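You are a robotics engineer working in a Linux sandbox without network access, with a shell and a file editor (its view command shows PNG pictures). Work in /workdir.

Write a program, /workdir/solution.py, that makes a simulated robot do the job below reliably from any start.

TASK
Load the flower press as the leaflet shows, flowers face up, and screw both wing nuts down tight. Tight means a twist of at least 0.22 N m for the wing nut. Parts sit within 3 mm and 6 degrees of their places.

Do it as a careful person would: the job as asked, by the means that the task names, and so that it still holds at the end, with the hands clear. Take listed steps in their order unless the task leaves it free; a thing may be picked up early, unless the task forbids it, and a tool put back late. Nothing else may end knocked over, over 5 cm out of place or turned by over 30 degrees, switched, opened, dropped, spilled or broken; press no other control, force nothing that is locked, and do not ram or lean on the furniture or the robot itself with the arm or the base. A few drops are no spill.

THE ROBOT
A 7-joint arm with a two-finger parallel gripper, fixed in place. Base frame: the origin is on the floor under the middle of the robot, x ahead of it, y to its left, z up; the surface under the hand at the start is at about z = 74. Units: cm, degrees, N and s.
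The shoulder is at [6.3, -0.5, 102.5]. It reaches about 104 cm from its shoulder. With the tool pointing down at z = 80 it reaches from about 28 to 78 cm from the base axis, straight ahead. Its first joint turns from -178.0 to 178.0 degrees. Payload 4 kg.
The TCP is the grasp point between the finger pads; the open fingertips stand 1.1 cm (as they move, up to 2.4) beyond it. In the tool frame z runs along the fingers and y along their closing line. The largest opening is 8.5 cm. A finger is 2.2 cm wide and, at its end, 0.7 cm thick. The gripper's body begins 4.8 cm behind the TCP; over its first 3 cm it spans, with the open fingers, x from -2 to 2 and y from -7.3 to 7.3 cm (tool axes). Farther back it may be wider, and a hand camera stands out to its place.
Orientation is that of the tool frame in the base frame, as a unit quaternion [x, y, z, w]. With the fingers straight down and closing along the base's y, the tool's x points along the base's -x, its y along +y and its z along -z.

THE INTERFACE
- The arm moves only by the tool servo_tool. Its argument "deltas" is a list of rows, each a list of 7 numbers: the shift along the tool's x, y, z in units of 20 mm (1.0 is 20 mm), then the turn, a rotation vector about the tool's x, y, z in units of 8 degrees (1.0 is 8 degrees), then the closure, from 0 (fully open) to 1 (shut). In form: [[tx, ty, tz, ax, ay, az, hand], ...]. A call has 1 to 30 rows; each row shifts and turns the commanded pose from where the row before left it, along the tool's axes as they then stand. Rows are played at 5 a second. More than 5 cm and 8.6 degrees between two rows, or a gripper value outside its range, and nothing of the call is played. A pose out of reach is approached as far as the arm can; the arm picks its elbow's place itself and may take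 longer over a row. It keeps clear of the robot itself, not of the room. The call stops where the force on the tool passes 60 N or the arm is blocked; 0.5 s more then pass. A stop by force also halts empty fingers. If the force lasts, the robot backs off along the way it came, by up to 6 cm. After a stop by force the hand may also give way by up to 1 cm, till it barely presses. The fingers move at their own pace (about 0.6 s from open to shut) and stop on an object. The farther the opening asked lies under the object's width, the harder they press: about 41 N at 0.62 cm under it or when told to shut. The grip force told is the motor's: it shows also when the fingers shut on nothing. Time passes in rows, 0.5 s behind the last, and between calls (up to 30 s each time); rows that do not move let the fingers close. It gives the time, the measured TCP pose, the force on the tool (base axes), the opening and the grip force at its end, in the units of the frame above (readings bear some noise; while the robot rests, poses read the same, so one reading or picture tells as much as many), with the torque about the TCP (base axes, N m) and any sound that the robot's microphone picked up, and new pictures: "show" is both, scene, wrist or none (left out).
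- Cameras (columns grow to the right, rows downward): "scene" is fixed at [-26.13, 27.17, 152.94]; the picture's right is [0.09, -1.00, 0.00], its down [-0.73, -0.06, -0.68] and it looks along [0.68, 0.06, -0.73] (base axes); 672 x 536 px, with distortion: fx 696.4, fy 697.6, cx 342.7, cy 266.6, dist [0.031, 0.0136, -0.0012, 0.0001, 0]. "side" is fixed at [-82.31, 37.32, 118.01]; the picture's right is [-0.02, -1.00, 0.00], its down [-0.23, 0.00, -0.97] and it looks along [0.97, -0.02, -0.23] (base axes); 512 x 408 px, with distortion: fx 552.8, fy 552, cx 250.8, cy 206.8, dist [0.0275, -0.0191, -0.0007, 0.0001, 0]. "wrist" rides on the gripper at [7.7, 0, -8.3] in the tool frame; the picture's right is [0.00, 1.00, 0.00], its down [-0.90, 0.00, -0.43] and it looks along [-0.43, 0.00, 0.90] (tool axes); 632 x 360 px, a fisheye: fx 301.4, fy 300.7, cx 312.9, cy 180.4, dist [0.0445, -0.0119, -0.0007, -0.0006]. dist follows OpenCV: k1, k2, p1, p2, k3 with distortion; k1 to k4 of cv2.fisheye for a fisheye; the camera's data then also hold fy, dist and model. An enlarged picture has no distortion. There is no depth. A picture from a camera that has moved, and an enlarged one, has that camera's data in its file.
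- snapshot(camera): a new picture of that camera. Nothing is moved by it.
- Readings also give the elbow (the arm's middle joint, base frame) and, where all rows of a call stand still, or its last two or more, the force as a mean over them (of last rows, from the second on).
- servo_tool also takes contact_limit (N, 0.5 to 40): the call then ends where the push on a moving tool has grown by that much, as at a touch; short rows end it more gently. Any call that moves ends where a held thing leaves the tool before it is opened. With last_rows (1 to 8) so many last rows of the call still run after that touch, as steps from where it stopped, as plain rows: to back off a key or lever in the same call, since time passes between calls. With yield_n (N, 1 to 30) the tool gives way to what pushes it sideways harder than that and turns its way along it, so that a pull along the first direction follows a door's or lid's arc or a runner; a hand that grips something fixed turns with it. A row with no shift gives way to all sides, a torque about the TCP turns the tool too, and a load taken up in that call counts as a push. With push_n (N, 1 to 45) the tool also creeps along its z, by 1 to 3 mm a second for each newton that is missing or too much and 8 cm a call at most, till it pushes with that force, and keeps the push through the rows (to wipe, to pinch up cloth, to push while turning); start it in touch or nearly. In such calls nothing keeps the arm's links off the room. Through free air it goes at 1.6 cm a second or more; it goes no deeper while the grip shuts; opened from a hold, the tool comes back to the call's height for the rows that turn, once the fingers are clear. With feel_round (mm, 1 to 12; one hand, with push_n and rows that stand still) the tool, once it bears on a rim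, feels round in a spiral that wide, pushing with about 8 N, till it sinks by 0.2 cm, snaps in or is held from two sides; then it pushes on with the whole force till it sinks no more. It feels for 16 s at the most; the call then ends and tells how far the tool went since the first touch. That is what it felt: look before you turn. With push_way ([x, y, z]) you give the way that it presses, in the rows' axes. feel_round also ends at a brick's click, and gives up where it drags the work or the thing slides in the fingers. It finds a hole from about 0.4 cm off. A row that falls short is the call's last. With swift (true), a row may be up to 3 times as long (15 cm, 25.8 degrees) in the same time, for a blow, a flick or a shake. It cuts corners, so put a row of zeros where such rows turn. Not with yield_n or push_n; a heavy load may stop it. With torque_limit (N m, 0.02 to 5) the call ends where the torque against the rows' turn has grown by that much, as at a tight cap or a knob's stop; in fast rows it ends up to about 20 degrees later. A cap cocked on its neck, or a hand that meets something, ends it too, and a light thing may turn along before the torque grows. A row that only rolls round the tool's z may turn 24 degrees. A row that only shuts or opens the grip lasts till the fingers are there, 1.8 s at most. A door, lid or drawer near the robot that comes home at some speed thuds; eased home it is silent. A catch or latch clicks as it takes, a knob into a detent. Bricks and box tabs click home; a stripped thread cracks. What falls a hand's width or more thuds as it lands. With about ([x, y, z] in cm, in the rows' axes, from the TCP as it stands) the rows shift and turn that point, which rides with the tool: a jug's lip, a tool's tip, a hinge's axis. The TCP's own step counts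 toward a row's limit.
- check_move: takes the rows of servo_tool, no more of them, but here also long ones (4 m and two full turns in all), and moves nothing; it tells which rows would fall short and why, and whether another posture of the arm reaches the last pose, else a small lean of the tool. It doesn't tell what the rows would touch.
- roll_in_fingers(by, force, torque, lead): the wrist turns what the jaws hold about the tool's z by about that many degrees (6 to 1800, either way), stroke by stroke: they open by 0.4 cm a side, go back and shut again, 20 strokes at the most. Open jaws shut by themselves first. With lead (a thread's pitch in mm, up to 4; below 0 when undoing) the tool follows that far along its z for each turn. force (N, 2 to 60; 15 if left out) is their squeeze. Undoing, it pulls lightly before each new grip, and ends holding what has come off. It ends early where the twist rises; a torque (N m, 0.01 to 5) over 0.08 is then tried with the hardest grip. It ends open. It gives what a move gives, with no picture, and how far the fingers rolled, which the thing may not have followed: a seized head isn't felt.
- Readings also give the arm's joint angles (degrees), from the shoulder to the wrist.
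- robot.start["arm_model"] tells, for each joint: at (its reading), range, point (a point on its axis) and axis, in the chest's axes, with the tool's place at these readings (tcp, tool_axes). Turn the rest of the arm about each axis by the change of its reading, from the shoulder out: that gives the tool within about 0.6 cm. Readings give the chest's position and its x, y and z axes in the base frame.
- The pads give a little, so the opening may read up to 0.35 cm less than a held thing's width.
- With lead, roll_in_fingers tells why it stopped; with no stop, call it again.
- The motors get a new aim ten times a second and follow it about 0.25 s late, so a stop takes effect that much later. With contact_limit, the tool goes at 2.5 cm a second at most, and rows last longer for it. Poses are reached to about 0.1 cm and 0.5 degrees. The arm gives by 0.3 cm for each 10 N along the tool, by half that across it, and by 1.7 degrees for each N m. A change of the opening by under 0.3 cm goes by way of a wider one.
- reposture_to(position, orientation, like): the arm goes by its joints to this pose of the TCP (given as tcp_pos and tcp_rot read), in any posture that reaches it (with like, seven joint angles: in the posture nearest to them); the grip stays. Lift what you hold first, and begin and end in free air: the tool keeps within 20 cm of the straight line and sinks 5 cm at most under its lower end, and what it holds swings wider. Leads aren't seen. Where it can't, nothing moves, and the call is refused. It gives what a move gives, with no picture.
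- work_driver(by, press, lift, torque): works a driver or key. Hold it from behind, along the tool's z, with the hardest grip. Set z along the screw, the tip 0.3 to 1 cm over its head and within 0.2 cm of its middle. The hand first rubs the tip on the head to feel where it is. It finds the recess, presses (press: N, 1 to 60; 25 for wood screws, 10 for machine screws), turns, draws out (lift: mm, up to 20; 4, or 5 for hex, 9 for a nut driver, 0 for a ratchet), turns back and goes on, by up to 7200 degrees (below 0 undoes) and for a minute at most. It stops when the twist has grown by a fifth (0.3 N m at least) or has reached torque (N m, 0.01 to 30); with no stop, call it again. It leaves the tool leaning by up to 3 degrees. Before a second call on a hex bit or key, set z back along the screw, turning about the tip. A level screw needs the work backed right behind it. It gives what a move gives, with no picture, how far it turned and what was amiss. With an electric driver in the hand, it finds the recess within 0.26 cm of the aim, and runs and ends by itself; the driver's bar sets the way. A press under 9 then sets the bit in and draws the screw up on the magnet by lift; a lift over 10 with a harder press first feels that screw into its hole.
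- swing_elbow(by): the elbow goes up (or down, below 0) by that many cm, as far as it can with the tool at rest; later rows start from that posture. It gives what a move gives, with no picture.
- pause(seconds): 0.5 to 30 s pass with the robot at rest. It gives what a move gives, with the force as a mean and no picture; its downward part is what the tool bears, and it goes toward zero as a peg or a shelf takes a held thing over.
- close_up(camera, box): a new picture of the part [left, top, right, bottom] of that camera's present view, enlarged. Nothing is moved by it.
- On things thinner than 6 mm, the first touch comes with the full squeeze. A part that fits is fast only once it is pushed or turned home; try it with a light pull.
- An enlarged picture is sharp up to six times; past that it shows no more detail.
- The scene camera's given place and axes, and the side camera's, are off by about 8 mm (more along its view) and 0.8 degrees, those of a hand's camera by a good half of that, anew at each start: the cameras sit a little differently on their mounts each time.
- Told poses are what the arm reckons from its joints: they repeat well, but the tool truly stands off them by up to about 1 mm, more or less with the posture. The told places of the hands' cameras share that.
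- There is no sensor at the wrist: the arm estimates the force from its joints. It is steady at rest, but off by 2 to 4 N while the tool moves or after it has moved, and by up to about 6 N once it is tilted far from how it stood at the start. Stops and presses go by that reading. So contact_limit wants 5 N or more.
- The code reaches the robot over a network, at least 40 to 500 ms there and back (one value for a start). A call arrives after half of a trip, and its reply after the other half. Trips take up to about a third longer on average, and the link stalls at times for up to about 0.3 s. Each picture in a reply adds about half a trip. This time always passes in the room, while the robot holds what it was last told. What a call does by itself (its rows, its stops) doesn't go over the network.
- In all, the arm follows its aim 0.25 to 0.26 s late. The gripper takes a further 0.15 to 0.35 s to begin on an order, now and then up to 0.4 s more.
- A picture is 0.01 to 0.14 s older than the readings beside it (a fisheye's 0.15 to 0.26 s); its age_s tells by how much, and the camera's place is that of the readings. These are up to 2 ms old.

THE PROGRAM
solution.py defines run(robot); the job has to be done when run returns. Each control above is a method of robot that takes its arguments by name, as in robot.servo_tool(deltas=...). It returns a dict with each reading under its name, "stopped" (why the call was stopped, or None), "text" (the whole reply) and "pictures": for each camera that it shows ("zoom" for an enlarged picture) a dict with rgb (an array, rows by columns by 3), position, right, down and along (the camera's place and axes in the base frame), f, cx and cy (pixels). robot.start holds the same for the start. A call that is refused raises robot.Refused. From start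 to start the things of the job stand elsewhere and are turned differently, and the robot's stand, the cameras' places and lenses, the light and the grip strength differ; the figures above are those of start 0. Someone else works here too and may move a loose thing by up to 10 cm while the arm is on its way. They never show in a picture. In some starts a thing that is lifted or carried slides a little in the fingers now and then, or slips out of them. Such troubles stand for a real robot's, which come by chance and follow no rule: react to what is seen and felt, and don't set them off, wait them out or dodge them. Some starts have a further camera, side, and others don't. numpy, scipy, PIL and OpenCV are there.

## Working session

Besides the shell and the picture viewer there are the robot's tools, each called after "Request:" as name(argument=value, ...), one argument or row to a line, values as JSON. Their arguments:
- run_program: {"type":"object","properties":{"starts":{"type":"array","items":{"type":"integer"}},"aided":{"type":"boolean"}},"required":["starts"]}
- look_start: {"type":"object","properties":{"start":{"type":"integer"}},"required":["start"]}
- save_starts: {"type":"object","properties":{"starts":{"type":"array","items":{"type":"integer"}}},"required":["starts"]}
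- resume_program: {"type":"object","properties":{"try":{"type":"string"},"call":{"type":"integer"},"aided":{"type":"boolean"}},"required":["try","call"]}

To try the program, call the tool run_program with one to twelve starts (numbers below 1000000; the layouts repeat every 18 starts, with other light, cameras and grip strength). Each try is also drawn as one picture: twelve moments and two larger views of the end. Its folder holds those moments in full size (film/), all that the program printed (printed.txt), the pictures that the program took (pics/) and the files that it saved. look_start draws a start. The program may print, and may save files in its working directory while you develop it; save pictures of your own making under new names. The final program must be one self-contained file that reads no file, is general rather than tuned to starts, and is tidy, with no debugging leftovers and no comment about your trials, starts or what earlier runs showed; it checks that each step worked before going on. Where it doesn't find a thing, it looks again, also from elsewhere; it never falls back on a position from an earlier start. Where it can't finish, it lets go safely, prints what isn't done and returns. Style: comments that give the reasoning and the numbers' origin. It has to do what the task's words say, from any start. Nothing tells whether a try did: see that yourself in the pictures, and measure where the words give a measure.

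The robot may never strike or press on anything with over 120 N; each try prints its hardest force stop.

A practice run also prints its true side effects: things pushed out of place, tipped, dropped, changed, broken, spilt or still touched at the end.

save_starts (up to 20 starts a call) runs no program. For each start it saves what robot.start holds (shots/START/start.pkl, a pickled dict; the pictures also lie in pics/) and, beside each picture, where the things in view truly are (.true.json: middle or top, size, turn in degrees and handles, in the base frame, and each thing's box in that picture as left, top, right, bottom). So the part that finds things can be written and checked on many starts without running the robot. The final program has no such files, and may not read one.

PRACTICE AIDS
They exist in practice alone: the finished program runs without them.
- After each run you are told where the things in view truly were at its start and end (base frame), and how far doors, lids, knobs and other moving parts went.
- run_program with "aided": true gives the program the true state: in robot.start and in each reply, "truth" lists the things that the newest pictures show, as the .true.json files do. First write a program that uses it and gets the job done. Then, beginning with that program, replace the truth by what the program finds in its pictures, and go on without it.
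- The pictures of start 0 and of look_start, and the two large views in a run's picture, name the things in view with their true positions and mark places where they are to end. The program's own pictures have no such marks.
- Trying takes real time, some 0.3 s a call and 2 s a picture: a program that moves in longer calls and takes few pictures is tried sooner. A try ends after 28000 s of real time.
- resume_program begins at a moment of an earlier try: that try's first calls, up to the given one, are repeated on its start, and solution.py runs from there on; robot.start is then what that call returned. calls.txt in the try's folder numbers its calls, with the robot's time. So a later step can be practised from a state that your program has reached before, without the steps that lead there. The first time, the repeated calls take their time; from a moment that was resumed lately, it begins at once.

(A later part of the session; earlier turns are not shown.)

```bash
cd /workdir && cat src/e_arm.py src/f_planning.py
```

```text
# ---------------------------------------------------------------- the arm

class Setback(Exception):
    """A step did not work; it may at another try."""


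class Arm:
    """Moves the tool to poses and takes close-ups with the hand camera."""

    def __init__(self, robot):
        self.robot, self.reading = robot, robot.start
        self.lens = robot.start["pictures"]["wrist"]
        self.mount, self.white = TOLD_MOUNT, np.ones(3)
        self.skew = np.zeros(3)  # by how much the hand camera's told places differ from the tool's readings
        self.asked_gap = OPEN
        model = robot.start["arm_model"]
        points = np.array(model["point"] + [model["tcp"]]) + robot.start["chest position"]
        self.shoulder = np.append(points[0, :2], points[1, 2])
        self.upper_arm, self.forearm, self.hand = (np.linalg.norm(points[i + 2] - points[i]) for i in (1, 3, 5))

    @property
    def tool(self):
        return pose(Rotation.from_quat(self.reading["tcp_rot"]).as_matrix(), self.reading["tcp_pos"] + self.skew)

    @property
    def gap(self):
        return self.reading["finger_gap"]

    def posture(self, place, fingers):
        """With the elbow up: the tool's pose when the wrist is not rolled, and the forearm's axes."""
        out = place - self.hand * fingers - self.shoulder
        reach, sideways = np.linalg.norm(out), unit(np.cross(EZ, out))
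        lift = np.arccos(np.clip((self.upper_arm ** 2 + reach ** 2 - self.forearm ** 2)
                                 / (2 * self.upper_arm * reach), -1, 1))
        along = unit(out - self.upper_arm * apply(turn(sideways, -np.degrees(lift)), unit(out)))
        forearm = pose(np.column_stack([np.cross(along, sideways), -sideways, along]))
        return shift(*place) @ least_turn(along, fingers) @ forearm, forearm

    def roll(self, tool):
        """What the wrist's two rolling joints make together at this pose, clockwise about the tool's z."""
        return heading((inverse(self.posture(tool[:3, 3], tool[:3, 2])[0]) @ tool)[:3, 0])

    def drawn_in(self, tool):
        """The pose, shifted on the level as far as the elbow needs: it sets the wrist 24.3 to 73.5 cm out."""
        out = tool[:3, 3] - self.hand * tool[:3, 2] - self.shoulder
        limits = np.sqrt(np.maximum(np.array([25.6, self.upper_arm + self.forearm - 1.3]) ** 2 - out[2] ** 2, 18 ** 2))
        return shift(*unit(out[:2]) * np.clip(np.linalg.norm(out[:2]), *limits) - out[:2]) @ tool

    def reaches(self, tool, roll=150):
        """Whether the pose leaves room in the elbow, in the wrist's bend (up to 117) and in its roll (175)."""
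        if distance(self.drawn_in(tool), tool) > 1e-6:
            return False
        fingers = tool[:3, 2] @ self.posture(tool[:3, 3], tool[:3, 2])[1][:3, :3]
        bend, both = angle_between(fingers, EZ), self.roll(tool)
        first = wrap(heading(fingers), 180) if bend > 10 else 0  # the first of the two sets the way of the bend
        return bend < 108 and abs(both) < roll and abs(both - first) < roll

    def path(self, start, end, stride):
        """Poses along a straight line, eased at both ends, that roll the way round that the last joint can."""
        swing = Rotation.from_matrix(least_turn(start[:3, 2], end[:3, 2])[:3, :3]).as_rotvec()
        rolls = self.roll(start), self.roll(end)
        shares, poses = np.linspace(0, 1, 21), []

        def between(share):
            place = start[:3, 3] + share * (end[:3, 3] - start[:3, 3])
            fingers = Rotation.from_rotvec(share * swing).apply(start[:3, 2])
            tool = self.posture(place, fingers)[0] @ turn(EZ, rolls[0] + share * (rolls[1] - rolls[0]))
            return self.drawn_in(tool) if 0.001 < share < 0.999 and distance(start, end) > 6 else tool

        steps = np.array([row_between(between(a), between(b)) for a, b in zip(shares, shares[1:])])
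        rows = np.maximum(np.linalg.norm(steps[:, :3], axis=1) * 2 / stride, np.linalg.norm(steps[:, 3:], axis=1))
        rows = np.append(0, np.cumsum(rows + 1e-9))
        count = int(np.ceil(rows[-1])) + (rows[-1] > 2)
        lengths = np.array([0.5] + [1] * (count - 2) + [0.5] if count > 2 else [1] * count)
        for done in np.cumsum(lengths) / lengths.sum():
            poses.append(between(np.interp(done * rows[-1], rows, shares)))
        return poses

    def play(self, rows, **options):
        """Plays rows of six numbers with the grip as it is asked; says whether they were cut short."""
        closure = float(np.clip(1 - self.asked_gap / OPEN, 0, 1))
        rows = [[*map(float, row), closure] for row in rows]
        for first in range(0, len(rows), 30):
            self.reading = self.robot.servo_tool(deltas=rows[first:first + 30], **options)
            if self.reading["stopped"]:
                return True
        return False

    def follow(self, poses, rest=1, **options):
        poses = [self.tool, *poses]
        return self.play([row_between(a, b) for a, b in zip(poses, poses[1:])] + [np.zeros(6)] * rest, **options)

    def go(self, *targets, stride=4.5):
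        """Through free air, by way of these poses."""
        poses = [self.tool]
        for target in targets:
            poses += self.path(poses[-1], target, stride)
        self.follow(poses[1:])
        if distance(self.tool, targets[-1]) > 1 or angle_between(self.tool[:3, 0], targets[-1][:3, 0]) > 3:
            raise Setback(f"the arm stopped short ({self.reading['stopped']})")

    def creep(self, target, stride=0.4, limit=7):
        """Slowly to the target, or to a touch on the way; says whether it touched."""
        return self.follow(self.path(self.tool, target, stride), rest=0, contact_limit=limit)

    def settle(self, target, within=0.04, tries=6):
        """The joints stick and slip by about 1 mm at the tool, so what is missing is asked for again."""
        for _ in range(tries):
            missing = row_between(self.tool, target)
            if np.linalg.norm(self.tool[:2, 3] - target[:2, 3]) < within and np.abs(missing).max() < 0.05:
                return
            self.play([0.7 * missing])

    def roll_by(self, degrees, step=22.5, **options):
        """Turns the tool about its own z, clockwise; says whether that was cut short."""
        count = int(np.ceil(abs(degrees) / step + 1e-9))
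        return self.play([[0, 0, 0, 0, 0, degrees / count / 8]] * count, **options)

    def grip(self, gap):
        self.asked_gap = gap
        self.play([np.zeros(6)])

    def look(self, point, radius):
        """A close-up of a ball of this radius round the point."""
        local = apply(inverse(self.tool @ self.mount), point)
        lens = np.array([[self.lens["f"], 0, self.lens["cx"]], [0, self.lens["fy"], self.lens["cy"]], [0, 0, 1]])
        pixel = cv2.fisheye.projectPoints(local[None, None], np.zeros(3), np.zeros(3), lens,
                                          np.asarray(self.lens["dist"], float))[0].ravel()
        size = np.array(self.lens["rgb"].shape[1::-1])
        half = max(40, self.lens["f"] * np.arctan(radius / np.linalg.norm(local)))
        pixel = np.clip(pixel, 0, size)
        corners = np.clip([pixel - half, pixel + half], 0, size)
        picture = self.robot.close_up(camera="wrist", box=corners.ravel().astype(int).tolist())["pictures"]["zoom"]
        return self.view(picture)

    def view(self, picture):
        """A close-up as a View, with the camera's mount and colour cast as they are known by now."""
        tool = told_camera(picture) @ inverse(TOLD_MOUNT)
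        view = View({**picture, "rgb": picture["rgb"] / self.white}, tool @ self.mount, tool,
                    [solid.placed(tool) for solid in finger_solids(self.gap) + hand_solids(self.gap)[:4]])
        view.picture = picture
        return view


def row_between(a, b):
    """The step from pose a to pose b in servo_tool's units: 2 cm and 8 degrees."""
    step = inverse(a) @ b
    return np.append(step[:3, 3] / 2, np.degrees(Rotation.from_matrix(step[:3, :3]).as_rotvec()) / 8)


# ---------------------------------------------------------------- keeping clear, and choosing a grasp

class Part:
    def __init__(self, name, at):
        self.name, self.at, self.shape = name, at, SHAPES[name]

    @property
    def middle(self):
        return apply(self.at, self.shape.middle)

    @property
    def solids(self):
        return [solid.placed(self.at) for solid in self.shape.solids]


@functools.lru_cache(maxsize=None)
def hand_points(*gaps):
    """Points on the fingers' ends (close together) and on the rest of the hand, at each of these openings."""
    return (np.vstack([solid.skin(0.25) for gap in gaps for solid in finger_solids(gap)]),
            np.vstack([solid.skin(1.2) for solid in hand_solids(max(gaps)) + hand_solids(min(gaps))[:2]]))


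class Ground:
    """How high things stand over each millimetre of the board and of the table round it."""
    CELL, HALF = 0.1, 50

    def __init__(self, board, solids):
        self.to_board, self.maps = inverse(board), {}
        self.heights = np.full((round(2 * self.HALF / self.CELL) + 1,) * 2, -BOARD_THICK, np.float32)
        for solid in solids:
            solid = solid.placed(self.to_board)
            (left, right), (top, bottom) = self.cells(np.array([solid.corners.min(axis=0), solid.corners.max(axis=0)]))
            columns, rows = np.meshgrid(np.arange(left, right + 1), np.arange(top, bottom + 1))
            feet = raised(np.column_stack([columns.ravel(), rows.ravel()]) * self.CELL - self.HALF, 0)
            enter, leave = solid.crossing(feet, feet + EZ)
            self.heights[rows, columns] = np.maximum(self.heights[rows, columns],
                                                     np.where(enter < leave, leave, -np.inf).reshape(rows.shape))

    def cells(self, points):
        return np.clip(np.rint((points[:, :2] + self.HALF) / self.CELL).astype(int), 0, len(self.heights) - 1).T

    def lift(self, at, points, berth):
        """How far the points, set at this pose, must rise to be over all that stands within berth cm of them."""
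        if berth not in self.maps:
            size = 2 * round(berth / self.CELL) + 1
            self.maps[berth] = cv2.dilate(self.heights, cv2.getStructuringElement(cv2.MORPH_ELLIPSE, (size, size)))
        points = apply(self.to_board @ at, points)
        columns, rows = self.cells(points)
        return float((self.maps[berth][rows, columns] - points[:, 2]).max())

    def hand_lift(self, tool, *gaps):
        """The fingers' ends may come within 1 mm of things; the rest of the hand, less well known, within 8."""
        fingers, rest = hand_points(*gaps)
        return max(self.lift(tool, fingers, 0.1), self.lift(tool, rest, 0.8) + 0.4)


class Hold:
    """A part in the hand: its pose in the tool frame, its width there, and the opening that frees it."""

    def __init__(self, name, at, width, opening):
        self.name, self.at, self.width, self.opening, self.shape = name, at, width, opening, SHAPES[name]

    def tool(self, at):
        """The tool's pose that puts the part at this one."""
        return at @ inverse(self.at)

    def lift(self, ground, at):
        return ground.hand_lift(self.tool(at), self.width, self.opening)

    def resting(self, lean):
        """The part's attitude when it is set upright but for so many degrees, by which the hand leans less."""
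        return turn(unit(np.cross(self.at[2, :3], -EZ)), lean)

    def lean_left(self):
        """The least tilt at which the part gets near a flat surface before the hand does; None if it would topple.

        A nut falls back on its foot from 45 degrees, and a ring from 67; the limits leave 20 degrees of that.
        """
        fingers, rest = hand_points(self.width, self.opening)
        for lean in range(0, 25 if self.name == "wing nut" else 49, 8):
            tool, foot = self.tool(self.resting(lean)), apply(self.resting(lean), self.shape.corners)[:, 2].min()
            lowest = min(apply(tool, fingers)[:, 2].min(), apply(tool, rest)[:, 2].min() - 0.9)
            if lowest > foot - self.drop and angle_between(tool[:3, 2], -EZ) < 56:
                return lean
        return None

    @property
    def drop(self):
        """From how high the part may be let go: a nut must not bounce over."""
        return 0.3 if self.name == "wing nut" else 0.7


def jaws(name):
    """The ways to take a part, in its frame.

    Each is (closing direction, width, where the pads bear: that line's middle and half its height, how far the
    fingertips should pass that middle, a cost).
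    """
    if name == "wing nut":
        return [(EY, 2 * HUB_RADIUS, 0.4 * EZ, 0.4, 0.25, 0), (EX, WING_SPAN, 1.35 * EZ, 0.24, 0.8, 0.9)]
    half = THICKNESS[name] / 2
    if name in PLATES:  # taking it off its middle, or askew, brings a far plate within reach
        return [(apply(turn(EX, skew), EY), 5.0, x * EX + half * EZ, half, half + 0.4, abs(x) / 6 + abs(skew) / 8)
                for x in (0, -1.5, 1.5, -3, 3) for skew in (0, -4, 4, -8, 8, -12, 12)]
    ways = [(apply(turn(EZ, angle), EX), 2 * RING_RADIUS, half * EZ, half, 0.3 if name == "buffer" else 0.35, 0)
            for angle in range(0, 180, 15)]
    return ways + [(EZ, 2 * half, half * EZ, 0, 0.55, 1.5)]


def attitudes(part, closing):
    """Tool axes that close along this direction of the part: square to the part, and leaning in steps."""
    for y in (part.at[:3, :3] @ closing, -part.at[:3, :3] @ closing):
        if abs(y[2]) < 0.65:
            down, square = (unit(way - (way @ y) * y) for way in (-EZ, -part.at[:3, 2]))
            for z in [square] + [apply(turn(y, lean), down) for lean in range(-56, 57, 7)]:
                if z @ down > 0.4:
                    yield pose(np.column_stack([np.cross(y, z), y, z]))


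def choose_grasp(part, arm, ground, next_step):
    """The best Hold on the part that the arm reaches and that keeps the hand clear.

    next_step(hold) tells what it costs to go on from that hold; it is never below 0.
    """
    options = []
    for closing, width, middle, half, depth, cost in jaws(part.name):
        for attitude in attitudes(part, closing):
            tool = shift(*apply(part.at, middle)) @ attitude
            if arm.reaches(tool @ shift(z=-2)):
                cost_here = (cost + (angle_between(tool[:3, 2], -EZ) / 45) ** 2 + (arm.roll(tool) / 300) ** 2
                             + angle_between(tool[:3, 2], -part.at[:3, 2]) / 200
                             + angle_between(tool[:3, 0], arm.tool[:3, 0]) / 1000)
                options.append((cost_here, tool, width, np.outer(np.linspace(-half, half, 5), part.at[:3, 2]), depth))
    best, best_cost = None, np.inf
    for cost, centred, width, line, depth in sorted(options, key=lambda option: option[0]):
        if cost >= best_cost:
            break
        line, shifts = line @ centred[:3, :3], []
        for aside, deep, spare in itertools.product((0, -0.35, 0.35, -0.7, 0.7), np.arange(depth, -0.2, -0.05), (1.1, 0.6)):
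            # How well the pads cover the line: a point of it counts in full from 3 mm inside their edge.
            cover = np.clip(np.minimum(deep - line[:, 2], 1.1 - np.abs(line[:, 0] + aside)) / 0.3, 0, 1).mean()
            if cover > 0.15:
                shifts.append((2 * (1 - cover) + abs(aside) + (depth - deep) + (spare < 1) / 2, aside, deep, spare))
        for extra, aside, deep, spare in sorted(shifts):
            if cost + extra >= best_cost:
                break
            tool, gaps = centred @ shift(-aside, 0, deep - fingertip(width)), (width, width + spare)
            if ground.hand_lift(tool, *gaps) > -0.02:
                continue
            if arm.reaches(tool) and ground.hand_lift(tool @ shift(z=-3), *gaps) < 0:
                hold = Hold(part.name, inverse(tool) @ part.at, *gaps)
                if hold.at[2, 2] > 0 and part.name in ("buffer", "washer"):  # either face of a ring may be its top
                    part_flipped = shift(z=THICKNESS[part.name]) @ turn(EX, 180)
                    hold.at = hold.at @ part_flipped
                total = cost + extra + next_step(hold)
                if total < best_cost:
                    best, best_cost = (hold, tool), total
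            break
    if best is None:
        raise Setback(f"no room to take the {part.name}")
    return best
```

```bash
cd /workdir && cat src/g_job.py
```

```text
# ---------------------------------------------------------------- the job

# The leaflet's steps 2 to 12, as (part, its place along the press).
STEPS = [(name, 0) for name in ("felt pad", "yellow card", "felt pad", "blue card", "felt pad", "pink card",
                                "felt pad", "lid")]
STEPS += [(name, x) for name in ("buffer", "washer", "wing nut") for x in (-STUD_X, STUD_X)]
# Hand camera views that cover the board, as the tool's x, y and heading on it, 23 cm up. Each column of
# risers is seen with three headings and from four places, which the camera's calibration needs.
SURVEY = [(-17, -6, 180), (-19, -9, 90), (-11, -6, 0), (17, -6, 0), (19, -9, 90), (11, -6, 180), (0, -7, 90)]
TRIES = 7
SEEN = 0.6
FIRST_ROLL = -155
SQUEEZE = {"felt pad": 0.25, "yellow card": 0.2, "blue card": 0.2, "pink card": 0.2, "lid": 0.3, "buffer": 0.25,
           "washer": 0.3, "wing nut": 0.45}


class Job:
    def __init__(self, robot):
        self.robot, self.arm = robot, Arm(robot)
        self.board = self.press = self.held = None
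        self.loose, self.fitted = [], []

    # ------------------------------------------------------------ getting about

    def solids(self, without=None):
        return ([solid.placed(self.board) for solid in BOARD] + [solid.placed(self.press) for solid in PRESS]
                + [solid for part in self.loose + self.fitted if part is not without for solid in part.solids])

    def ground(self, without=None):
        return Ground(self.board, self.solids(without))

    def travel(self, target):
        """To the target in a straight line if that keeps 2 cm off everything, else up, across and down."""
        arm, ground = self.arm, self.ground()
        points = np.vstack([hand_points(round(arm.gap, 1))[0][::8], hand_points(round(arm.gap, 1))[1]] + [
            apply(self.held.at, solid.skin(1)) for solid in (self.held.shape.solids if self.held else [])])
        lifts = [(tool[2, 3], ground.lift(tool, points, 2) + 1.5) for tool in arm.path(arm.tool, target, 1.5)]
        height = max([z + lift for z, lift in lifts if lift > 0], default=0)
        over = [arm.drawn_in(shift(z=height - end[2, 3]) @ end) for end in (arm.tool, target) if end[2, 3] < height]
        arm.go(*over, target, stride=3 if self.held else 4.5)

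    def look(self, point, radius, without=None):
        """A close-up that knows what else may hide the things round the point."""
        view = self.arm.look(point, radius)
        line = np.linspace(point, view.eye, 12)
        view.screens += [solid.placed(shift(z=-0.1)) for solid in self.solids(without)
                         if (line @ solid.normals.T - solid.offsets).max(axis=1).min() < radius]
        return view

    def views_of(self, point, radius, without=None, attempt=0):
        """Two close-ups of a ball round the point, from 7 cm apart; a later attempt takes them from elsewhere."""
        arm, ground, solids = self.arm, self.ground(), self.solids(without)
        outward = unit(np.cross(point - arm.shoulder, EZ))
        ball = point + raised(circle(1, corners=6), 0.2)
        options = []
        for lean, way in itertools.product((0, 12, 24, 36), range(0, 360, 30)):
            centred = shift(*point) @ turn(outward, lean) @ pointing_down((0, 0, 0), heading(self.board[:3, 0]) + way)
            pair = [centred @ shift(-3.5, y, -5 - radius) for y in (-3.5, 3.5)]
            if all(arm.reaches(tool, 135) and ground.hand_lift(tool, OPEN) < -1 for tool in pair):
                hidden = sum(solid.hides(ball, (tool @ arm.mount)[:3, 3]).mean() for tool in pair for solid in solids)
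                options.append((lean / 12 + 4 * hidden + angle_between(centred[:3, 0], arm.tool[:3, 0]) / 120, pair))
        if not options:
            raise Setback("a place is out of the hand camera's reach")
        views = []
        for tool in sorted(options, key=lambda option: option[0])[3 * attempt % len(options)][1]:
            self.travel(tool)
            views.append(self.look(point, radius, without))
        return views

    # ------------------------------------------------------------ finding things

    def find_board(self):
        """Roughly, from the plates that a fixed camera shows; if need be with the arm out of its way."""
        pictures = self.robot.start["pictures"]
        for aside in (-25, 50, None):
            for camera in [name for name in ("scene", "side") if name in pictures]:
                view = undistorted(pictures[camera])
                z = TABLE_TOP + BOARD_THICK
                middle = view.on_level(view.centre, z + 1.1) if camera == "scene" else (*self.arm.tool[:2, 3], z + 1.1)
                plates = find_plates(view, level(middle), 55)
                board, count = board_from_plates(plates, z) if plates else (None, 0)
                if count >= 4:
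                    self.board = self.press = board
                    return
            if aside:
                self.arm.go(turn(EZ, aside) @ self.arm.tool)
                pictures = {"scene": self.robot.snapshot(camera="scene")["pictures"]["scene"]}
        raise Setback("the board with the press is not in sight")

    def wide_views(self, attempt=0):
        """The board from above; a later attempt sees it from other places."""
        self.arm.grip(OPEN)
        places = SURVEY if apply(inverse(self.board), self.arm.tool[:3, 3])[0] < 0 else SURVEY[::-1]
        dx, dy = [(0, 0), (4, -5), (-4, -3)][attempt % 3]
        views = []
        for x, y, way in places:
            self.travel(self.arm.drawn_in(self.board @ pointing_down((x + dx, y + dy, 23), way)))
            views.append(self.arm.look(apply(self.arm.tool, (0, 0, 22)), 30))
        return views

    def calibrate(self, attempt):
        """Finds the hand camera's true mount and colour cast and the board's exact place; returns the views."""
        arm = self.arm
        views = self.wide_views(attempt)
        arm.skew = views[-1].tool[:3, 3] - arm.reading["tcp_pos"]
        plates = [seen for seen in self.plates_in(views) if len(seen) > 1]
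        if len(plates) < 5:
            raise Setback("too few plates are in sight")
        mount, miss = solve_mount(plates)
        if miss > 0.6:
            raise Setback("the hand camera's views do not agree")
        # Turning the hand cannot tell the camera's place along the tool, but the fingertips in the picture do.
        arm.mount = mount
        arm.grip(6.0)
        view = arm.look(apply(arm.tool, (1, 0, 1)), 5)
        view.screens = []
        at, share = fit(fingertip_shape(arm.gap), view.tool, [view], 0.8, [0, 0, 1, 0, 0, 0])
        if share < 0.5:
            raise Setback("the fingertips do not show clearly")
        arm.grip(OPEN)
        arm.mount = inverse(at) @ view.tool @ mount
        # Half of the plates are grey felt, and the others' colours lie to both sides of that.
        red, blue = np.median([self.looks(seen)[:2] for seen in plates], axis=0)
        arm.white = arm.white * np.exp([red, 0, -blue])
        return [arm.view(view.picture) for view in views]

    def plates_in(self, views, heights=(1.1,)):
        """The sightings of all loose plates."""
        frames = [self.board @ shift(0, -5, z) for z in heights]
        return [seen for seen in sight_plates(views, frames, 40)
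                if np.linalg.norm((inverse(self.press) @ seen[0][1])[:2, 3]) > 2]

    @staticmethod
    def looks(seen):
        """A plate's colours in its darkest view, as glare bleaches them, and its pattern."""
        return np.append(min((looks for _, _, looks in seen), key=lambda looks: looks[0])[1:3],
                         np.mean([looks[3] for _, _, looks in seen]))

    def wanted(self, names):
        """One entry for each part with one of these names that is not in the press yet."""
        return [name for name, _ in STEPS[len(self.fitted):] if name in names]

    def note_plates(self, views):
        plates, names = self.plates_in(views), self.wanted(PLATES)
        self.loose = [part for part in self.loose if part.name not in PLATES]
        if plates and names:
            unlike = np.array([[np.linalg.norm(self.looks(seen) - LOOKS[name]) for name in names] for seen in plates])
            for row, column in zip(*linear_sum_assignment(unlike ** 2)):
                name, seen = names[column], plates[row]
                at, share = fit(SHAPES[name], seen[0][1] @ shift(z=-THICKNESS[name]), [view for view, _, _ in seen],
                                0.4, [1, 1, 1, 5, 5, 5])
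                if share > 0.55 and unlike[row, column] < 0.25:
                    self.loose.append(Part(name, at))

    def note_small(self, views, name, attempt):
        self.loose = [part for part in self.loose if part.name != name]
        missing = len(self.wanted([name]))
        places = [place for place in find_small(views, name, self.board @ shift(0, -5, 0.6), 40)
                  if np.abs(apply(inverse(self.press), place)[:2] / (9, 4)).max() > 1 or not self.fitted]
        for place in places[:missing + 2]:
            if missing:
                try:
                    part = self.inspect(name, place, attempt)
                except Setback:
                    continue
                if all(np.linalg.norm(part.middle - other.middle) > 0.5 for other in self.loose + self.fitted):
                    self.loose.append(part)
                    missing -= 1

    def inspect(self, name, place, attempt=0):
        """The small part that lies near this place, with its exact pose."""
        shape = SHAPES[name]
        views = self.views_of(place, 3.5, attempt=attempt)
        if name == "washer":
            rings = [search(shape, level(place), view, [1.2, 1.2, 0, 0, 0, 0], 0.06) for view in views]
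            middle = meeting_point(views, [view.project(ring[:3, 3] + 0.2 * EZ) for view, ring in zip(views, rings)])
            guesses = [(level(middle - 0.2 * EZ), 0)]
        else:
            guesses = poses_by_silhouette(views, name, place)
        fits = [(*fit(shape, at, views, 0.2, [1, 1, 1, 20, 20, 20 * (name == "wing nut")]), overlap)
                for at, overlap in guesses]
        at, share, _ = max(fits, key=lambda entry: entry[1] + entry[2])
        if share < 0.5:
            raise Setback(f"the {name} does not show clearly")
        if name != "wing nut":  # a ring has no heading of its own: its x is laid level
            at = at if at[2, 2] > 0 else at @ shift(z=THICKNESS[name]) @ turn(EX, 180)
            x = np.cross(EZ, at[:3, 2]) if tilt_of(at) > 5 else self.board[:3, 0]
            at = at @ turn(EZ, heading(x @ at[:3, :3]))
        return Part(name, at)

    def survey(self, names, attempt):
        views = self.wide_views(attempt)
        if set(names) & set(PLATES):
            self.note_plates(views)
        for name in names:
            if name not in PLATES:
                self.note_small(views, name, attempt)

    def prepare(self, attempt):
        views = self.calibrate(attempt)
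        self.note_plates(views)
        z = np.median([part.at[2, 3] for part in self.loose]) - RISER_HEIGHT
        board, count = board_from_plates([part.at for part in self.loose], z)
        if count < 4:
            raise Setback("the plates do not lie as the board holds them")
        self.board = self.press = board
        self.find_studs(attempt)
        for name in ("buffer", "washer", "wing nut"):
            self.note_small(views, name, attempt)

    def find_studs(self, attempt):
        views = self.views_of(apply(self.press, (0, 0, STUD_TOP - 2)), 8.5, attempt=attempt)
        for view in views:
            view.screens = view.screens[:8]
        at = search(STUDS, self.press, views[0], [0.4, 0.4, 0, 0, 0, 2], 0.06)
        at, share = fit(STUDS, at, views, 0.12, [1, 1, 0.3, 0, 0, 5])
        if share < 0.5:
            raise Setback("the studs do not show clearly")
        self.press = at

    # ------------------------------------------------------------ moving a part

    def seat(self, x):
        """Where the next part comes to rest at this place along the press."""
        under = [part for part, (_, place) in zip(self.fitted, STEPS) if place in (0, x)]
        return self.press @ shift(x, 0, BASE_THICK + sum(THICKNESS[part.name] for part in under))

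    def release_pose(self, hold, seat, ground):
        """The pose at which the held part is let go on the studs, or None if the hand cannot bring it there.

        A nut is set on the stud's tip. Other parts go down till the fingertips are just over the stack.
        """
        arm, tip = self.arm, self.press[2, 3] + STUD_TOP
        if angle_between(hold.at[:3, 2], -EZ) > (8 if hold.name == "wing nut" else 45 if hold.name in PLATES else 30):
            return None
        if hold.name == "wing nut":
            at = shift(z=tip - seat[2, 3]) @ seat
            return at @ turn(EZ, arm.roll(hold.tool(at)) - FIRST_ROLL)
        options = [seat] if hold.name in PLATES else [seat @ turn(EZ, way) for way in range(0, 360, 20)]
        for at in sorted(options, key=lambda at: angle_between(hold.tool(at)[:3, 0], arm.tool[:3, 0])):
            at = shift(z=max(0.0, hold.lift(ground, at)) + 0.1) @ at
            if at[2, 3] < tip - 0.3 and all(arm.reaches(shift(z=z) @ hold.tool(at), 140) for z in (0, 6)):
                return at
        return None

    def take(self, part, seat):
        arm, ground = self.arm, self.ground(without=part)
        # The part's own height is known better than the board's, so what it lies on is set to meet it.
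        sunk = ground.lift(part.at, part.shape.corners, 0)
        if abs(sunk) < 0.2:
            ground.to_board = shift(z=sunk) @ ground.to_board

        def next_step(hold):
            if self.release_pose(hold, seat, ground) is not None:
                return 0
            lean = hold.lean_left()
            return 6 if lean is None else 1.5 + lean / 16

        hold, tool = choose_grasp(part, arm, ground, next_step)
        arm.grip(hold.opening)
        self.travel(tool @ shift(z=-3))
        view = self.look(part.middle, part.shape.radius + 1, without=part)
        at, share = fit(part.shape, part.at, [view], 0.2, [1, 1, 0.02, 0, 0, 5 * (part.name not in RINGS)])
        if share < SEEN:
            raise Setback(f"the {part.name} is no longer where it was")
        tool, part.at = at @ inverse(part.at) @ tool, at
        if arm.creep(tool @ shift(z=-0.15)):
            raise Setback(f"the fingers met something on the way to the {part.name}")
        arm.settle(tool)
        arm.grip(hold.width - SQUEEZE[part.name])
        if arm.reading["grip_force"] < 2 or abs(arm.gap - hold.width) > 0.5:
            raise Setback(f"the fingers did not close on the {part.name}")
        error = inverse(arm.tool) @ tool
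        hold.at = shift(error[0, 3], 0, error[2, 3]) @ hold.at
        self.loose.remove(part)
        self.held = hold
        arm.go(shift(z=3) @ arm.tool, stride=1)

    def look_in_hand(self):
        """Finds the held part anew, as it may have slid between the pads; returns the view."""
        hold, plate = self.held, self.held.name in PLATES
        at = self.arm.tool @ hold.at
        view = self.arm.look(apply(at, hold.shape.middle) - (0 if plate else 0.8 * EZ), 9 if plate else 3.2)
        closing = np.abs(hold.at[1, :3]).round()
        spread = [1, 1, 1, *20 * closing + 4] * np.append(np.ones(5), hold.name not in RINGS)
        found, share = fit(hold.shape, at, [view], 0.2, spread)
        if share < SEEN:
            wide = search(hold.shape, at, view, [*1.5 * (1 - closing), *(12 if plate else 30) * closing], 0.15 if plate else 0.1)
            found, share = max([(found, share), fit(hold.shape, wide, [view], 0.2, spread)], key=lambda entry: entry[1])
        if share < SEEN - 0.1:
            raise Setback(f"the {hold.name} does not show in the hand")
        hold.at = inverse(view.tool) @ found
        return view

    def thread_on(self, x):
        """Brings the held part down over the stud or studs; says whether the hand could hold it that way."""
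        arm, hold, plate = self.arm, self.held, self.held.name in PLATES
        for _ in range(4):
            end = self.release_pose(hold, self.seat(x), self.ground())
            if end is None:
                return False

            def tool_at(height):
                """The tool's pose that has the part's underside so far over the studs' tips."""
                return hold.tool(shift(z=self.press[2, 3] + STUD_TOP + height - end[2, 3]) @ end)

            # From 2.2 cm up, the camera sees a stud's tip past a small part.
            self.travel(tool_at(2.2))
            view = self.look_in_hand()
            if not plate:
                stud, share = fit(STUD, self.press @ shift(x), [view], 0.15, [1, 1, 0, 0, 0, 0])
                if share > 0.5:
                    self.press = stud @ shift(-x)
            end = self.release_pose(hold, self.seat(x), self.ground())
            if end is None:
                return False
            arm.go(tool_at(0.35), stride=1)
            arm.settle(tool_at(0.3))
            if hold.name == "wing nut":
                return True
            # A part that misses a stud is stopped by it, or gives way in the fingers.
            before, depth = hold.at, max(-1.0, end[2, 3] - self.press[2, 3] - STUD_TOP)
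            if not arm.creep(tool_at(depth), stride=0.25):
                self.look_in_hand()
                if np.linalg.norm(apply(hold.at, hold.shape.corners) - apply(before, hold.shape.corners), axis=1).max() < 0.35:
                    hold.at = before
                    if depth == -1.0:
                        arm.creep(hold.tool(end))
                    return True
            arm.go(shift(z=2.5) @ arm.tool, stride=1)
            if plate:
                self.look_in_hand()
        raise Setback(f"the {hold.name} does not go onto the studs")

    def let_go(self, rise=3):
        """Opens and rises; returns the part as it was left."""
        hold, self.held = self.held, None
        part = Part(hold.name, self.arm.tool @ hold.at)
        self.arm.grip(hold.opening)
        self.arm.go(shift(z=rise) @ self.arm.tool, stride=1.5)
        return part

    def lay_down(self):
        """Sets the held part on a free place, upright if the hand can turn it so far, to take it anew."""
        arm, hold, ground = self.arm, self.held, self.ground()
        if hold.name in PLATES:
            places = [(self.board @ shift(x, y, RISER_HEIGHT), [np.eye(4)]) for x, y in RISERS]
        else:
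            lean = hold.lean_left()
            if lean is None:
                # It stays as it hangs under upright fingers, closing toward the robot: the hand can then lean
                # along the board, where it has the most room.
                ways = [pointing_down((0, 0, 0), way) @ pose(hold.at[:3, :3]) for way in (0, 180)]
            else:
                ways = [turn(EZ, way) @ hold.resting(lean) for way in range(0, 360, 30)]
            places = [(self.board @ shift(x, y), ways) for x in range(-12, 13, 2) for y in range(-18, 3, 2)]
        room = hold.shape.corners * (1, 1, 0) if hold.name in PLATES else np.zeros((1, 3))
        options = []
        for place, ways in places:
            if ground.lift(place, room, 0.8 if hold.name in PLATES else 2.8) < 0.1:
                for way in ways:
                    at = place @ shift(z=0.05 - apply(way, hold.shape.corners)[:, 2].min()) @ way
                    rise, tool = max(0.0, hold.lift(ground, at)), hold.tool(at)
                    if rise < hold.drop + 0.1 and arm.reaches(tool, 135) and arm.reaches(shift(z=6) @ tool, 135):
                        cost = distance(place, self.board @ shift(y=-13)) / 20 + abs(arm.roll(tool)) / 150 + 3 * rise
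                        options.append((cost, shift(z=rise) @ tool))
        if not options:
            raise Setback(f"no free place for the {hold.name}")
        tool = min(options, key=lambda option: option[0])[1]
        self.travel(shift(z=2) @ tool)
        if not arm.creep(tool):
            arm.settle(tool)
        return self.let_go()

    def check_seated(self, name, x):
        """Looks at the press from over the part just let go, and notes it as fitted if it lies on its seat."""
        arm, shape = self.arm, SHAPES[name]
        arm.grip(OPEN)
        plate = name in PLATES
        over = pointing_down(apply(self.press, (x, 0, STUD_TOP + 7)), heading(arm.tool[:3, 0]))
        self.travel(over @ shift(-2))
        view = arm.look(apply(self.press, (x, 0, STUD_TOP - 2)), 9 if plate else 3)
        if plate:
            press, share = fit(STUDS, self.press, [view], 0.15, [1, 1, 0, 0, 0, 5])
            if share > 0.5:
                self.press = press
        at, share = fit(shape, self.seat(x), [view], 0.15, [1, 1, 0.3, 1, 1, 5 * plate])
        if share < 0.4 or distance(at, self.seat(x)) > 0.25:
            raise Setback(f"the {name} does not lie on its seat")
        self.fitted.append(Part(name, self.seat(x)))

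    def fit_next(self):
        name, x = STEPS[len(self.fitted)]
        parts = [part for part in self.loose if part.name == name]
        if not parts:
            raise Setback(f"no {name} is in sight")
        part = min(parts, key=lambda part: np.linalg.norm(part.middle - self.seat(x)[:3, 3]) + tilt_of(part.at))
        for _ in range(4):
            self.take(part, self.seat(x))
            if self.thread_on(x):
                break
            part = self.lay_down()
            if name not in PLATES:
                self.arm.grip(OPEN)
                part = self.inspect(name, part.middle)
            self.loose.append(part)
        else:
            raise Setback(f"the {name} cannot be held as it goes on")
        if name == "wing nut":
            self.screw_down(x)
        else:
            self.let_go()
            self.check_seated(name, x)
```

```bash
cd /workdir && cat src/h_nuts.py dev/trace.py dev/vis.py dev/load.py; ls runs/007_start4 | head -40
```

```text
    # ------------------------------------------------------------ the wing nuts

    def find_nut(self, x, guess):
        """The pose of the nut that sits on this stud, near the guess."""
        shape = SHAPES["wing nut"]
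        view = self.arm.look(apply(guess, shape.middle), 3)
        at = self.press @ shift(x, 0, guess[2, 3] - self.press[2, 3])
        at = at @ turn(EZ, heading(guess[:3, 0] @ at[:3, :3]))
        at = search(shape, at, view, [0, 0, 0.4, 0, 0, 30], 0.06)
        at, share = fit(shape, at, [view], 0.12, [0.05, 0.05, 1, 5, 5, 20])
        if share < 0.45 or tilt_of(at) > 6:
            raise Setback("the wing nut does not sit square on its stud")
        return at

    def grip_wings(self, x, at):
        """Takes the nut by its wings' tips with the wrist rolled back; returns how far it can then turn."""
        arm = self.arm
        place = apply(self.press, (x, 0, 0)) * (1, 1, 0) + (at[2, 3] + 0.55 + fingertip(WING_SPAN)) * EZ
        tool = pointing_down(place, heading(at[:3, 0]) + 90)
        if not -150 <= arm.roll(tool) < 30:
            tool = tool @ turn(EZ, 180)
        arm.roll_by(arm.roll(tool) - arm.roll(arm.tool))
        arm.go(tool, stride=1)
        arm.settle(tool)
        arm.grip(WING_SPAN - 0.7)
        return inverse(arm.tool) @ at

    def screw_down(self, x):
        arm, axis = self.arm, self.press @ shift(x)
        arm.creep(shift(z=-0.45) @ arm.tool, stride=0.15, limit=5)
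        start = inverse(axis) @ arm.tool
        arm.follow([axis @ turn(EZ, -angle) @ start for angle in np.arange(8, 305, 8)], rest=0, push_n=6)
        at, self.held = arm.tool @ self.held.at, None
        arm.grip(WING_SPAN + 1.1)
        for stroke in range(24):
            if stroke % 3 == 0:
                at = self.find_nut(x, at)
                print("NUT", stroke, show(inverse(self.press) @ at))
            in_hand = self.grip_wings(x, at)
            snug = arm.roll_by(90 - arm.roll(arm.tool), torque_limit=0.15)
            arm.play([np.zeros(6)] * 3)
            at = shift(z=-0.05) @ arm.tool @ in_hand
            arm.grip(WING_SPAN + 1.1)
            if snug:
                break
        at = self.find_nut(x, at)
        print("NUT end", stroke, show(inverse(self.press) @ at))
        self.fitted.append(Part("wing nut", at))
        arm.go(shift(z=4) @ arm.tool)

    # ------------------------------------------------------------ the whole

    def recover(self, attempt):
        """After a setback: frees the hand and finds the loose parts anew."""
        arm = self.arm
        if self.held and arm.reading["grip_force"] > 2:
            self.lay_down()
        self.held = None
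        arm.grip(max(arm.gap, min(arm.gap + 1.2, OPEN)))
        arm.go(arm.drawn_in(shift(z=3) @ arm.tool), stride=1.5)
        self.survey([STEPS[len(self.fitted)][0]], attempt)

    def do_all(self):
        self.find_board()
        for attempt in range(3):
            try:
                self.prepare(attempt)
                break
            except Setback as trouble:
                print(f"Looking again: {trouble}.")
        attempt = 0
        while len(self.fitted) < len(STEPS):
            try:
                if attempt:
                    self.recover(attempt - 1)
                self.fit_next()
                attempt = 0
            except Setback as trouble:
                attempt += 1
                if attempt == TRIES:
                    raise
                print(f"Trying again: {trouble}.")


def run(robot):
    job = Job(robot)
    try:
        job.do_all()
    except Setback as trouble:
        print(f"Stopped: {trouble}.")
# dev only: log every call and save every view
import pickle as _pk, os as _os, time as _tm, builtins as _bi, traceback as _tb
np.set_printoptions(precision=3,suppress=True,linewidth=170)
_n=[0]; _f=[None]; _job=[None]
def log(*a):
    if _f[0] is None: _f[0]=open('trace.txt','w')
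    _bi.print(*a,file=_f[0],flush=True)
def print(*a): _bi.print(f'#{_n[0]}',*a,flush=True); log('PRINT',*a)
def rel(T):
    J=_job[0]; return show(inverse(J.board)@T) if J is not None and J.board is not None else show(T)
def _trace(robot):
    class T:
        def __getattr__(s,k):
            f=getattr(robot,k)
            if not callable(f) or k=='Refused': return f
            def g(**kw):
                r=f(**kw); _n[0]+=1
                if 'tcp_pos' in r:
                    d=kw.get('deltas'); o={a:b for a,b in kw.items() if a!='deltas'}
                    log(f"   #{_n[0]} t{r['clock']} {sys._getframe(2).f_code.co_name} n={len(d) if d else ''} {o or ''} p{r['tcp_pos']} F{r['contact_force']} T{r['torque']} gap {r['finger_gap']} {r['grip_force']} j{[round(j) for j in r['joint angles'][2:]]} {r['stopped'] or ''}", [l for l in r['text'].split('\n') if l.split(':')[0] not in ('clock','tcp_pos','tcp_rot','contact_force','torque','finger_gap','grip_force','joint angles','elbow','chest position','chest axes') and not l.startswith(('joints allow','stopped'))] or '')
                return r
            return g
    return T()
import sys
_look=Arm.look
def _l(self,p,r):
    v=_look(self,p,r); v.n=v.picture['n']=_n[0]; _os.makedirs('views',exist_ok=True)
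    _pk.dump(dict(rgb=v.picture['rgb'],white=self.white,f=v.f,cx=v.centre[0],cy=v.centre[1],camera=v.camera,tool=v.tool,gap=self.gap,point=p),open(f'views/{_n[0]:04d}.pkl','wb'))
    log(f'   #{_n[0]} look r={r}')
    return v
Arm.look=_l
_fit=fit; _k=[0]
def fit(shape,at,views,reach,spread):
    T,q=_fit(shape,at,views,reach,spread); who=sys._getframe(1).f_code.co_name
    if who=='<listcomp>': who=sys._getframe(2).f_code.co_name
    if who!='sight_plates':
        name=([k for k,v in SHAPES.items() if v is shape]+['other'])[0]; d=inverse(at)@T; _k[0]+=1
        log(f'FIT {_k[0]} {who} {name} share {q:.2f} at {rel(T)} moved {T[:3,3]-at[:3,3]} {np.degrees(Rotation.from_matrix(d[:3,:3]).as_rotvec()).round(1)}')
        _os.makedirs('fits',exist_ok=True); cv2.imwrite(f'fits/{_k[0]:03d}_{_n[0]}_{who}.jpg',draw(views[0],[(shape,T,(0,255,0))]))
    return T,q
def _wrap(name):
    f=getattr(Job,name)
    def g(self,*a,**k):
        _job[0]=self; log(f'>> {name}',*[x for x in a if isinstance(x,(str,int,float))],f'cpu {_tm.process_time():.0f}')
        if name=='fit_next':
            A=self.arm; _pk.dump(dict(board=self.board,press=self.press,loose=[(p.name,p.at) for p in self.loose],fitted=[(p.name,p.at) for p in self.fitted],mount=A.mount,white=A.white,skew=A.skew,asked=A.asked_gap),open(f'state_{_n[0]}.pkl','wb'))
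        try: return f(self,*a,**k)
        except Setback as e: log(f'!! {name}: {e}'); raise
    setattr(Job,name,g)
for _m in ('find_board','calibrate','note_plates','inspect','survey','find_studs','take','thread_on','lay_down','check_seated','fit_next','screw_down','recover'): _wrap(_m)
_cg=choose_grasp
def choose_grasp(part,arm,ground,nxt):
    h,T=_cg(part,arm,ground,nxt); log(f'GRASP {part.name} w {h.width:.2f} open {h.opening:.2f} tool {rel(T)} roll {arm.roll(T):.0f} in hand {show(h.at)} next {nxt(h):.1f}'); return h,T
_sm=solve_mount
def solve_mount(s):
    m,e=_sm(s); log('MOUNT',[len(x) for x in s],m[:3,3],np.degrees(Rotation.from_matrix((inverse(TOLD_MOUNT)@m)[:3,:3]).as_rotvec()),e); return m,e
def restore(job,f):
    d=_pk.load(open(f,'rb')); A=job.arm; job.board,job.press=d['board'],d['press']; A.mount,A.white,A.skew,A.asked_gap=d['mount'],d['white'],d['skew'],d['asked']
    job.loose=[Part(*p) for p in d['loose']]; job.fitted=[Part(*p) for p in d['fitted']]; _job[0]=job
_run=run
def run(robot):
    try: _run(_trace(robot))
    except Exception: log(_tb.format_exc()); raise
    finally: print(f'end cpu {_tm.process_time():.0f}')
def draw(view,items,crop=None):
    im=np.ascontiguousarray(view.rgb[:,:,::-1].clip(0,255).astype(np.uint8))
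    for shape,at,col in items:
        pts,_=view.edge_points(shape,at)
        for u in view.project(apply(at,pts)): cv2.circle(im,tuple((u*8).round().astype(int).tolist()),8,col,-1,cv2.LINE_AA,3)
    return im
def wire(im,view,solids,col=(0,255,0)):
    for s in solids:
        for a,b,_,_ in s.edges():
            P=np.array([a,b])
            if (((P-view.eye)@view.camera[:3,2])<.5).any(): continue
            p=view.project(P).clip(-5000,5000).round().astype(int); cv2.line(im,tuple(p[0].tolist()),tuple(p[1].tolist()),col,1)
    return im
def sheet(ims,name,cols=4,w=480):
    ims=[cv2.resize(i,(w,int(w*i.shape[0]/i.shape[1])),interpolation=cv2.INTER_AREA) for i in ims]
    h=max(i.shape[0] for i in ims); ims=[np.pad(i,((0,h-i.shape[0]),(0,0),(0,0))) for i in ims]
    ims+=[ims[0]*0]*(-len(ims)%cols)
    cv2.imwrite(name,np.vstack([np.hstack(ims[k:k+cols]) for k in range(0,len(ims),cols)]))
def show(T): return f'{T[:3,3].round(3)} yaw {heading(T[:3,0]):.2f} tilt {tilt_of(T):.2f}'
import glob,pickle,time,sys,json
for f in sorted(glob.glob('/workdir/src/*.py'))+['/workdir/dev/vis.py']: exec(compile(open(f).read(),f,'exec'))
np.set_printoptions(precision=3,suppress=True,linewidth=170)
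sys.path.insert(0,'/workdir/tmp')
calls.txt
film
film.png
fits
pics
printed.txt
solution.py
state_116.pkl
state_141.pkl
state_163.pkl
state_184.pkl
state_207.pkl
state_227.pkl
state_246.pkl
state_264.pkl
state_288.pkl
state_339.pkl
state_364.pkl
state_393.pkl
state_418.pkl
state_443.pkl
state_46.pkl
state_70.pkl
state_95.pkl
trace.txt
views
```

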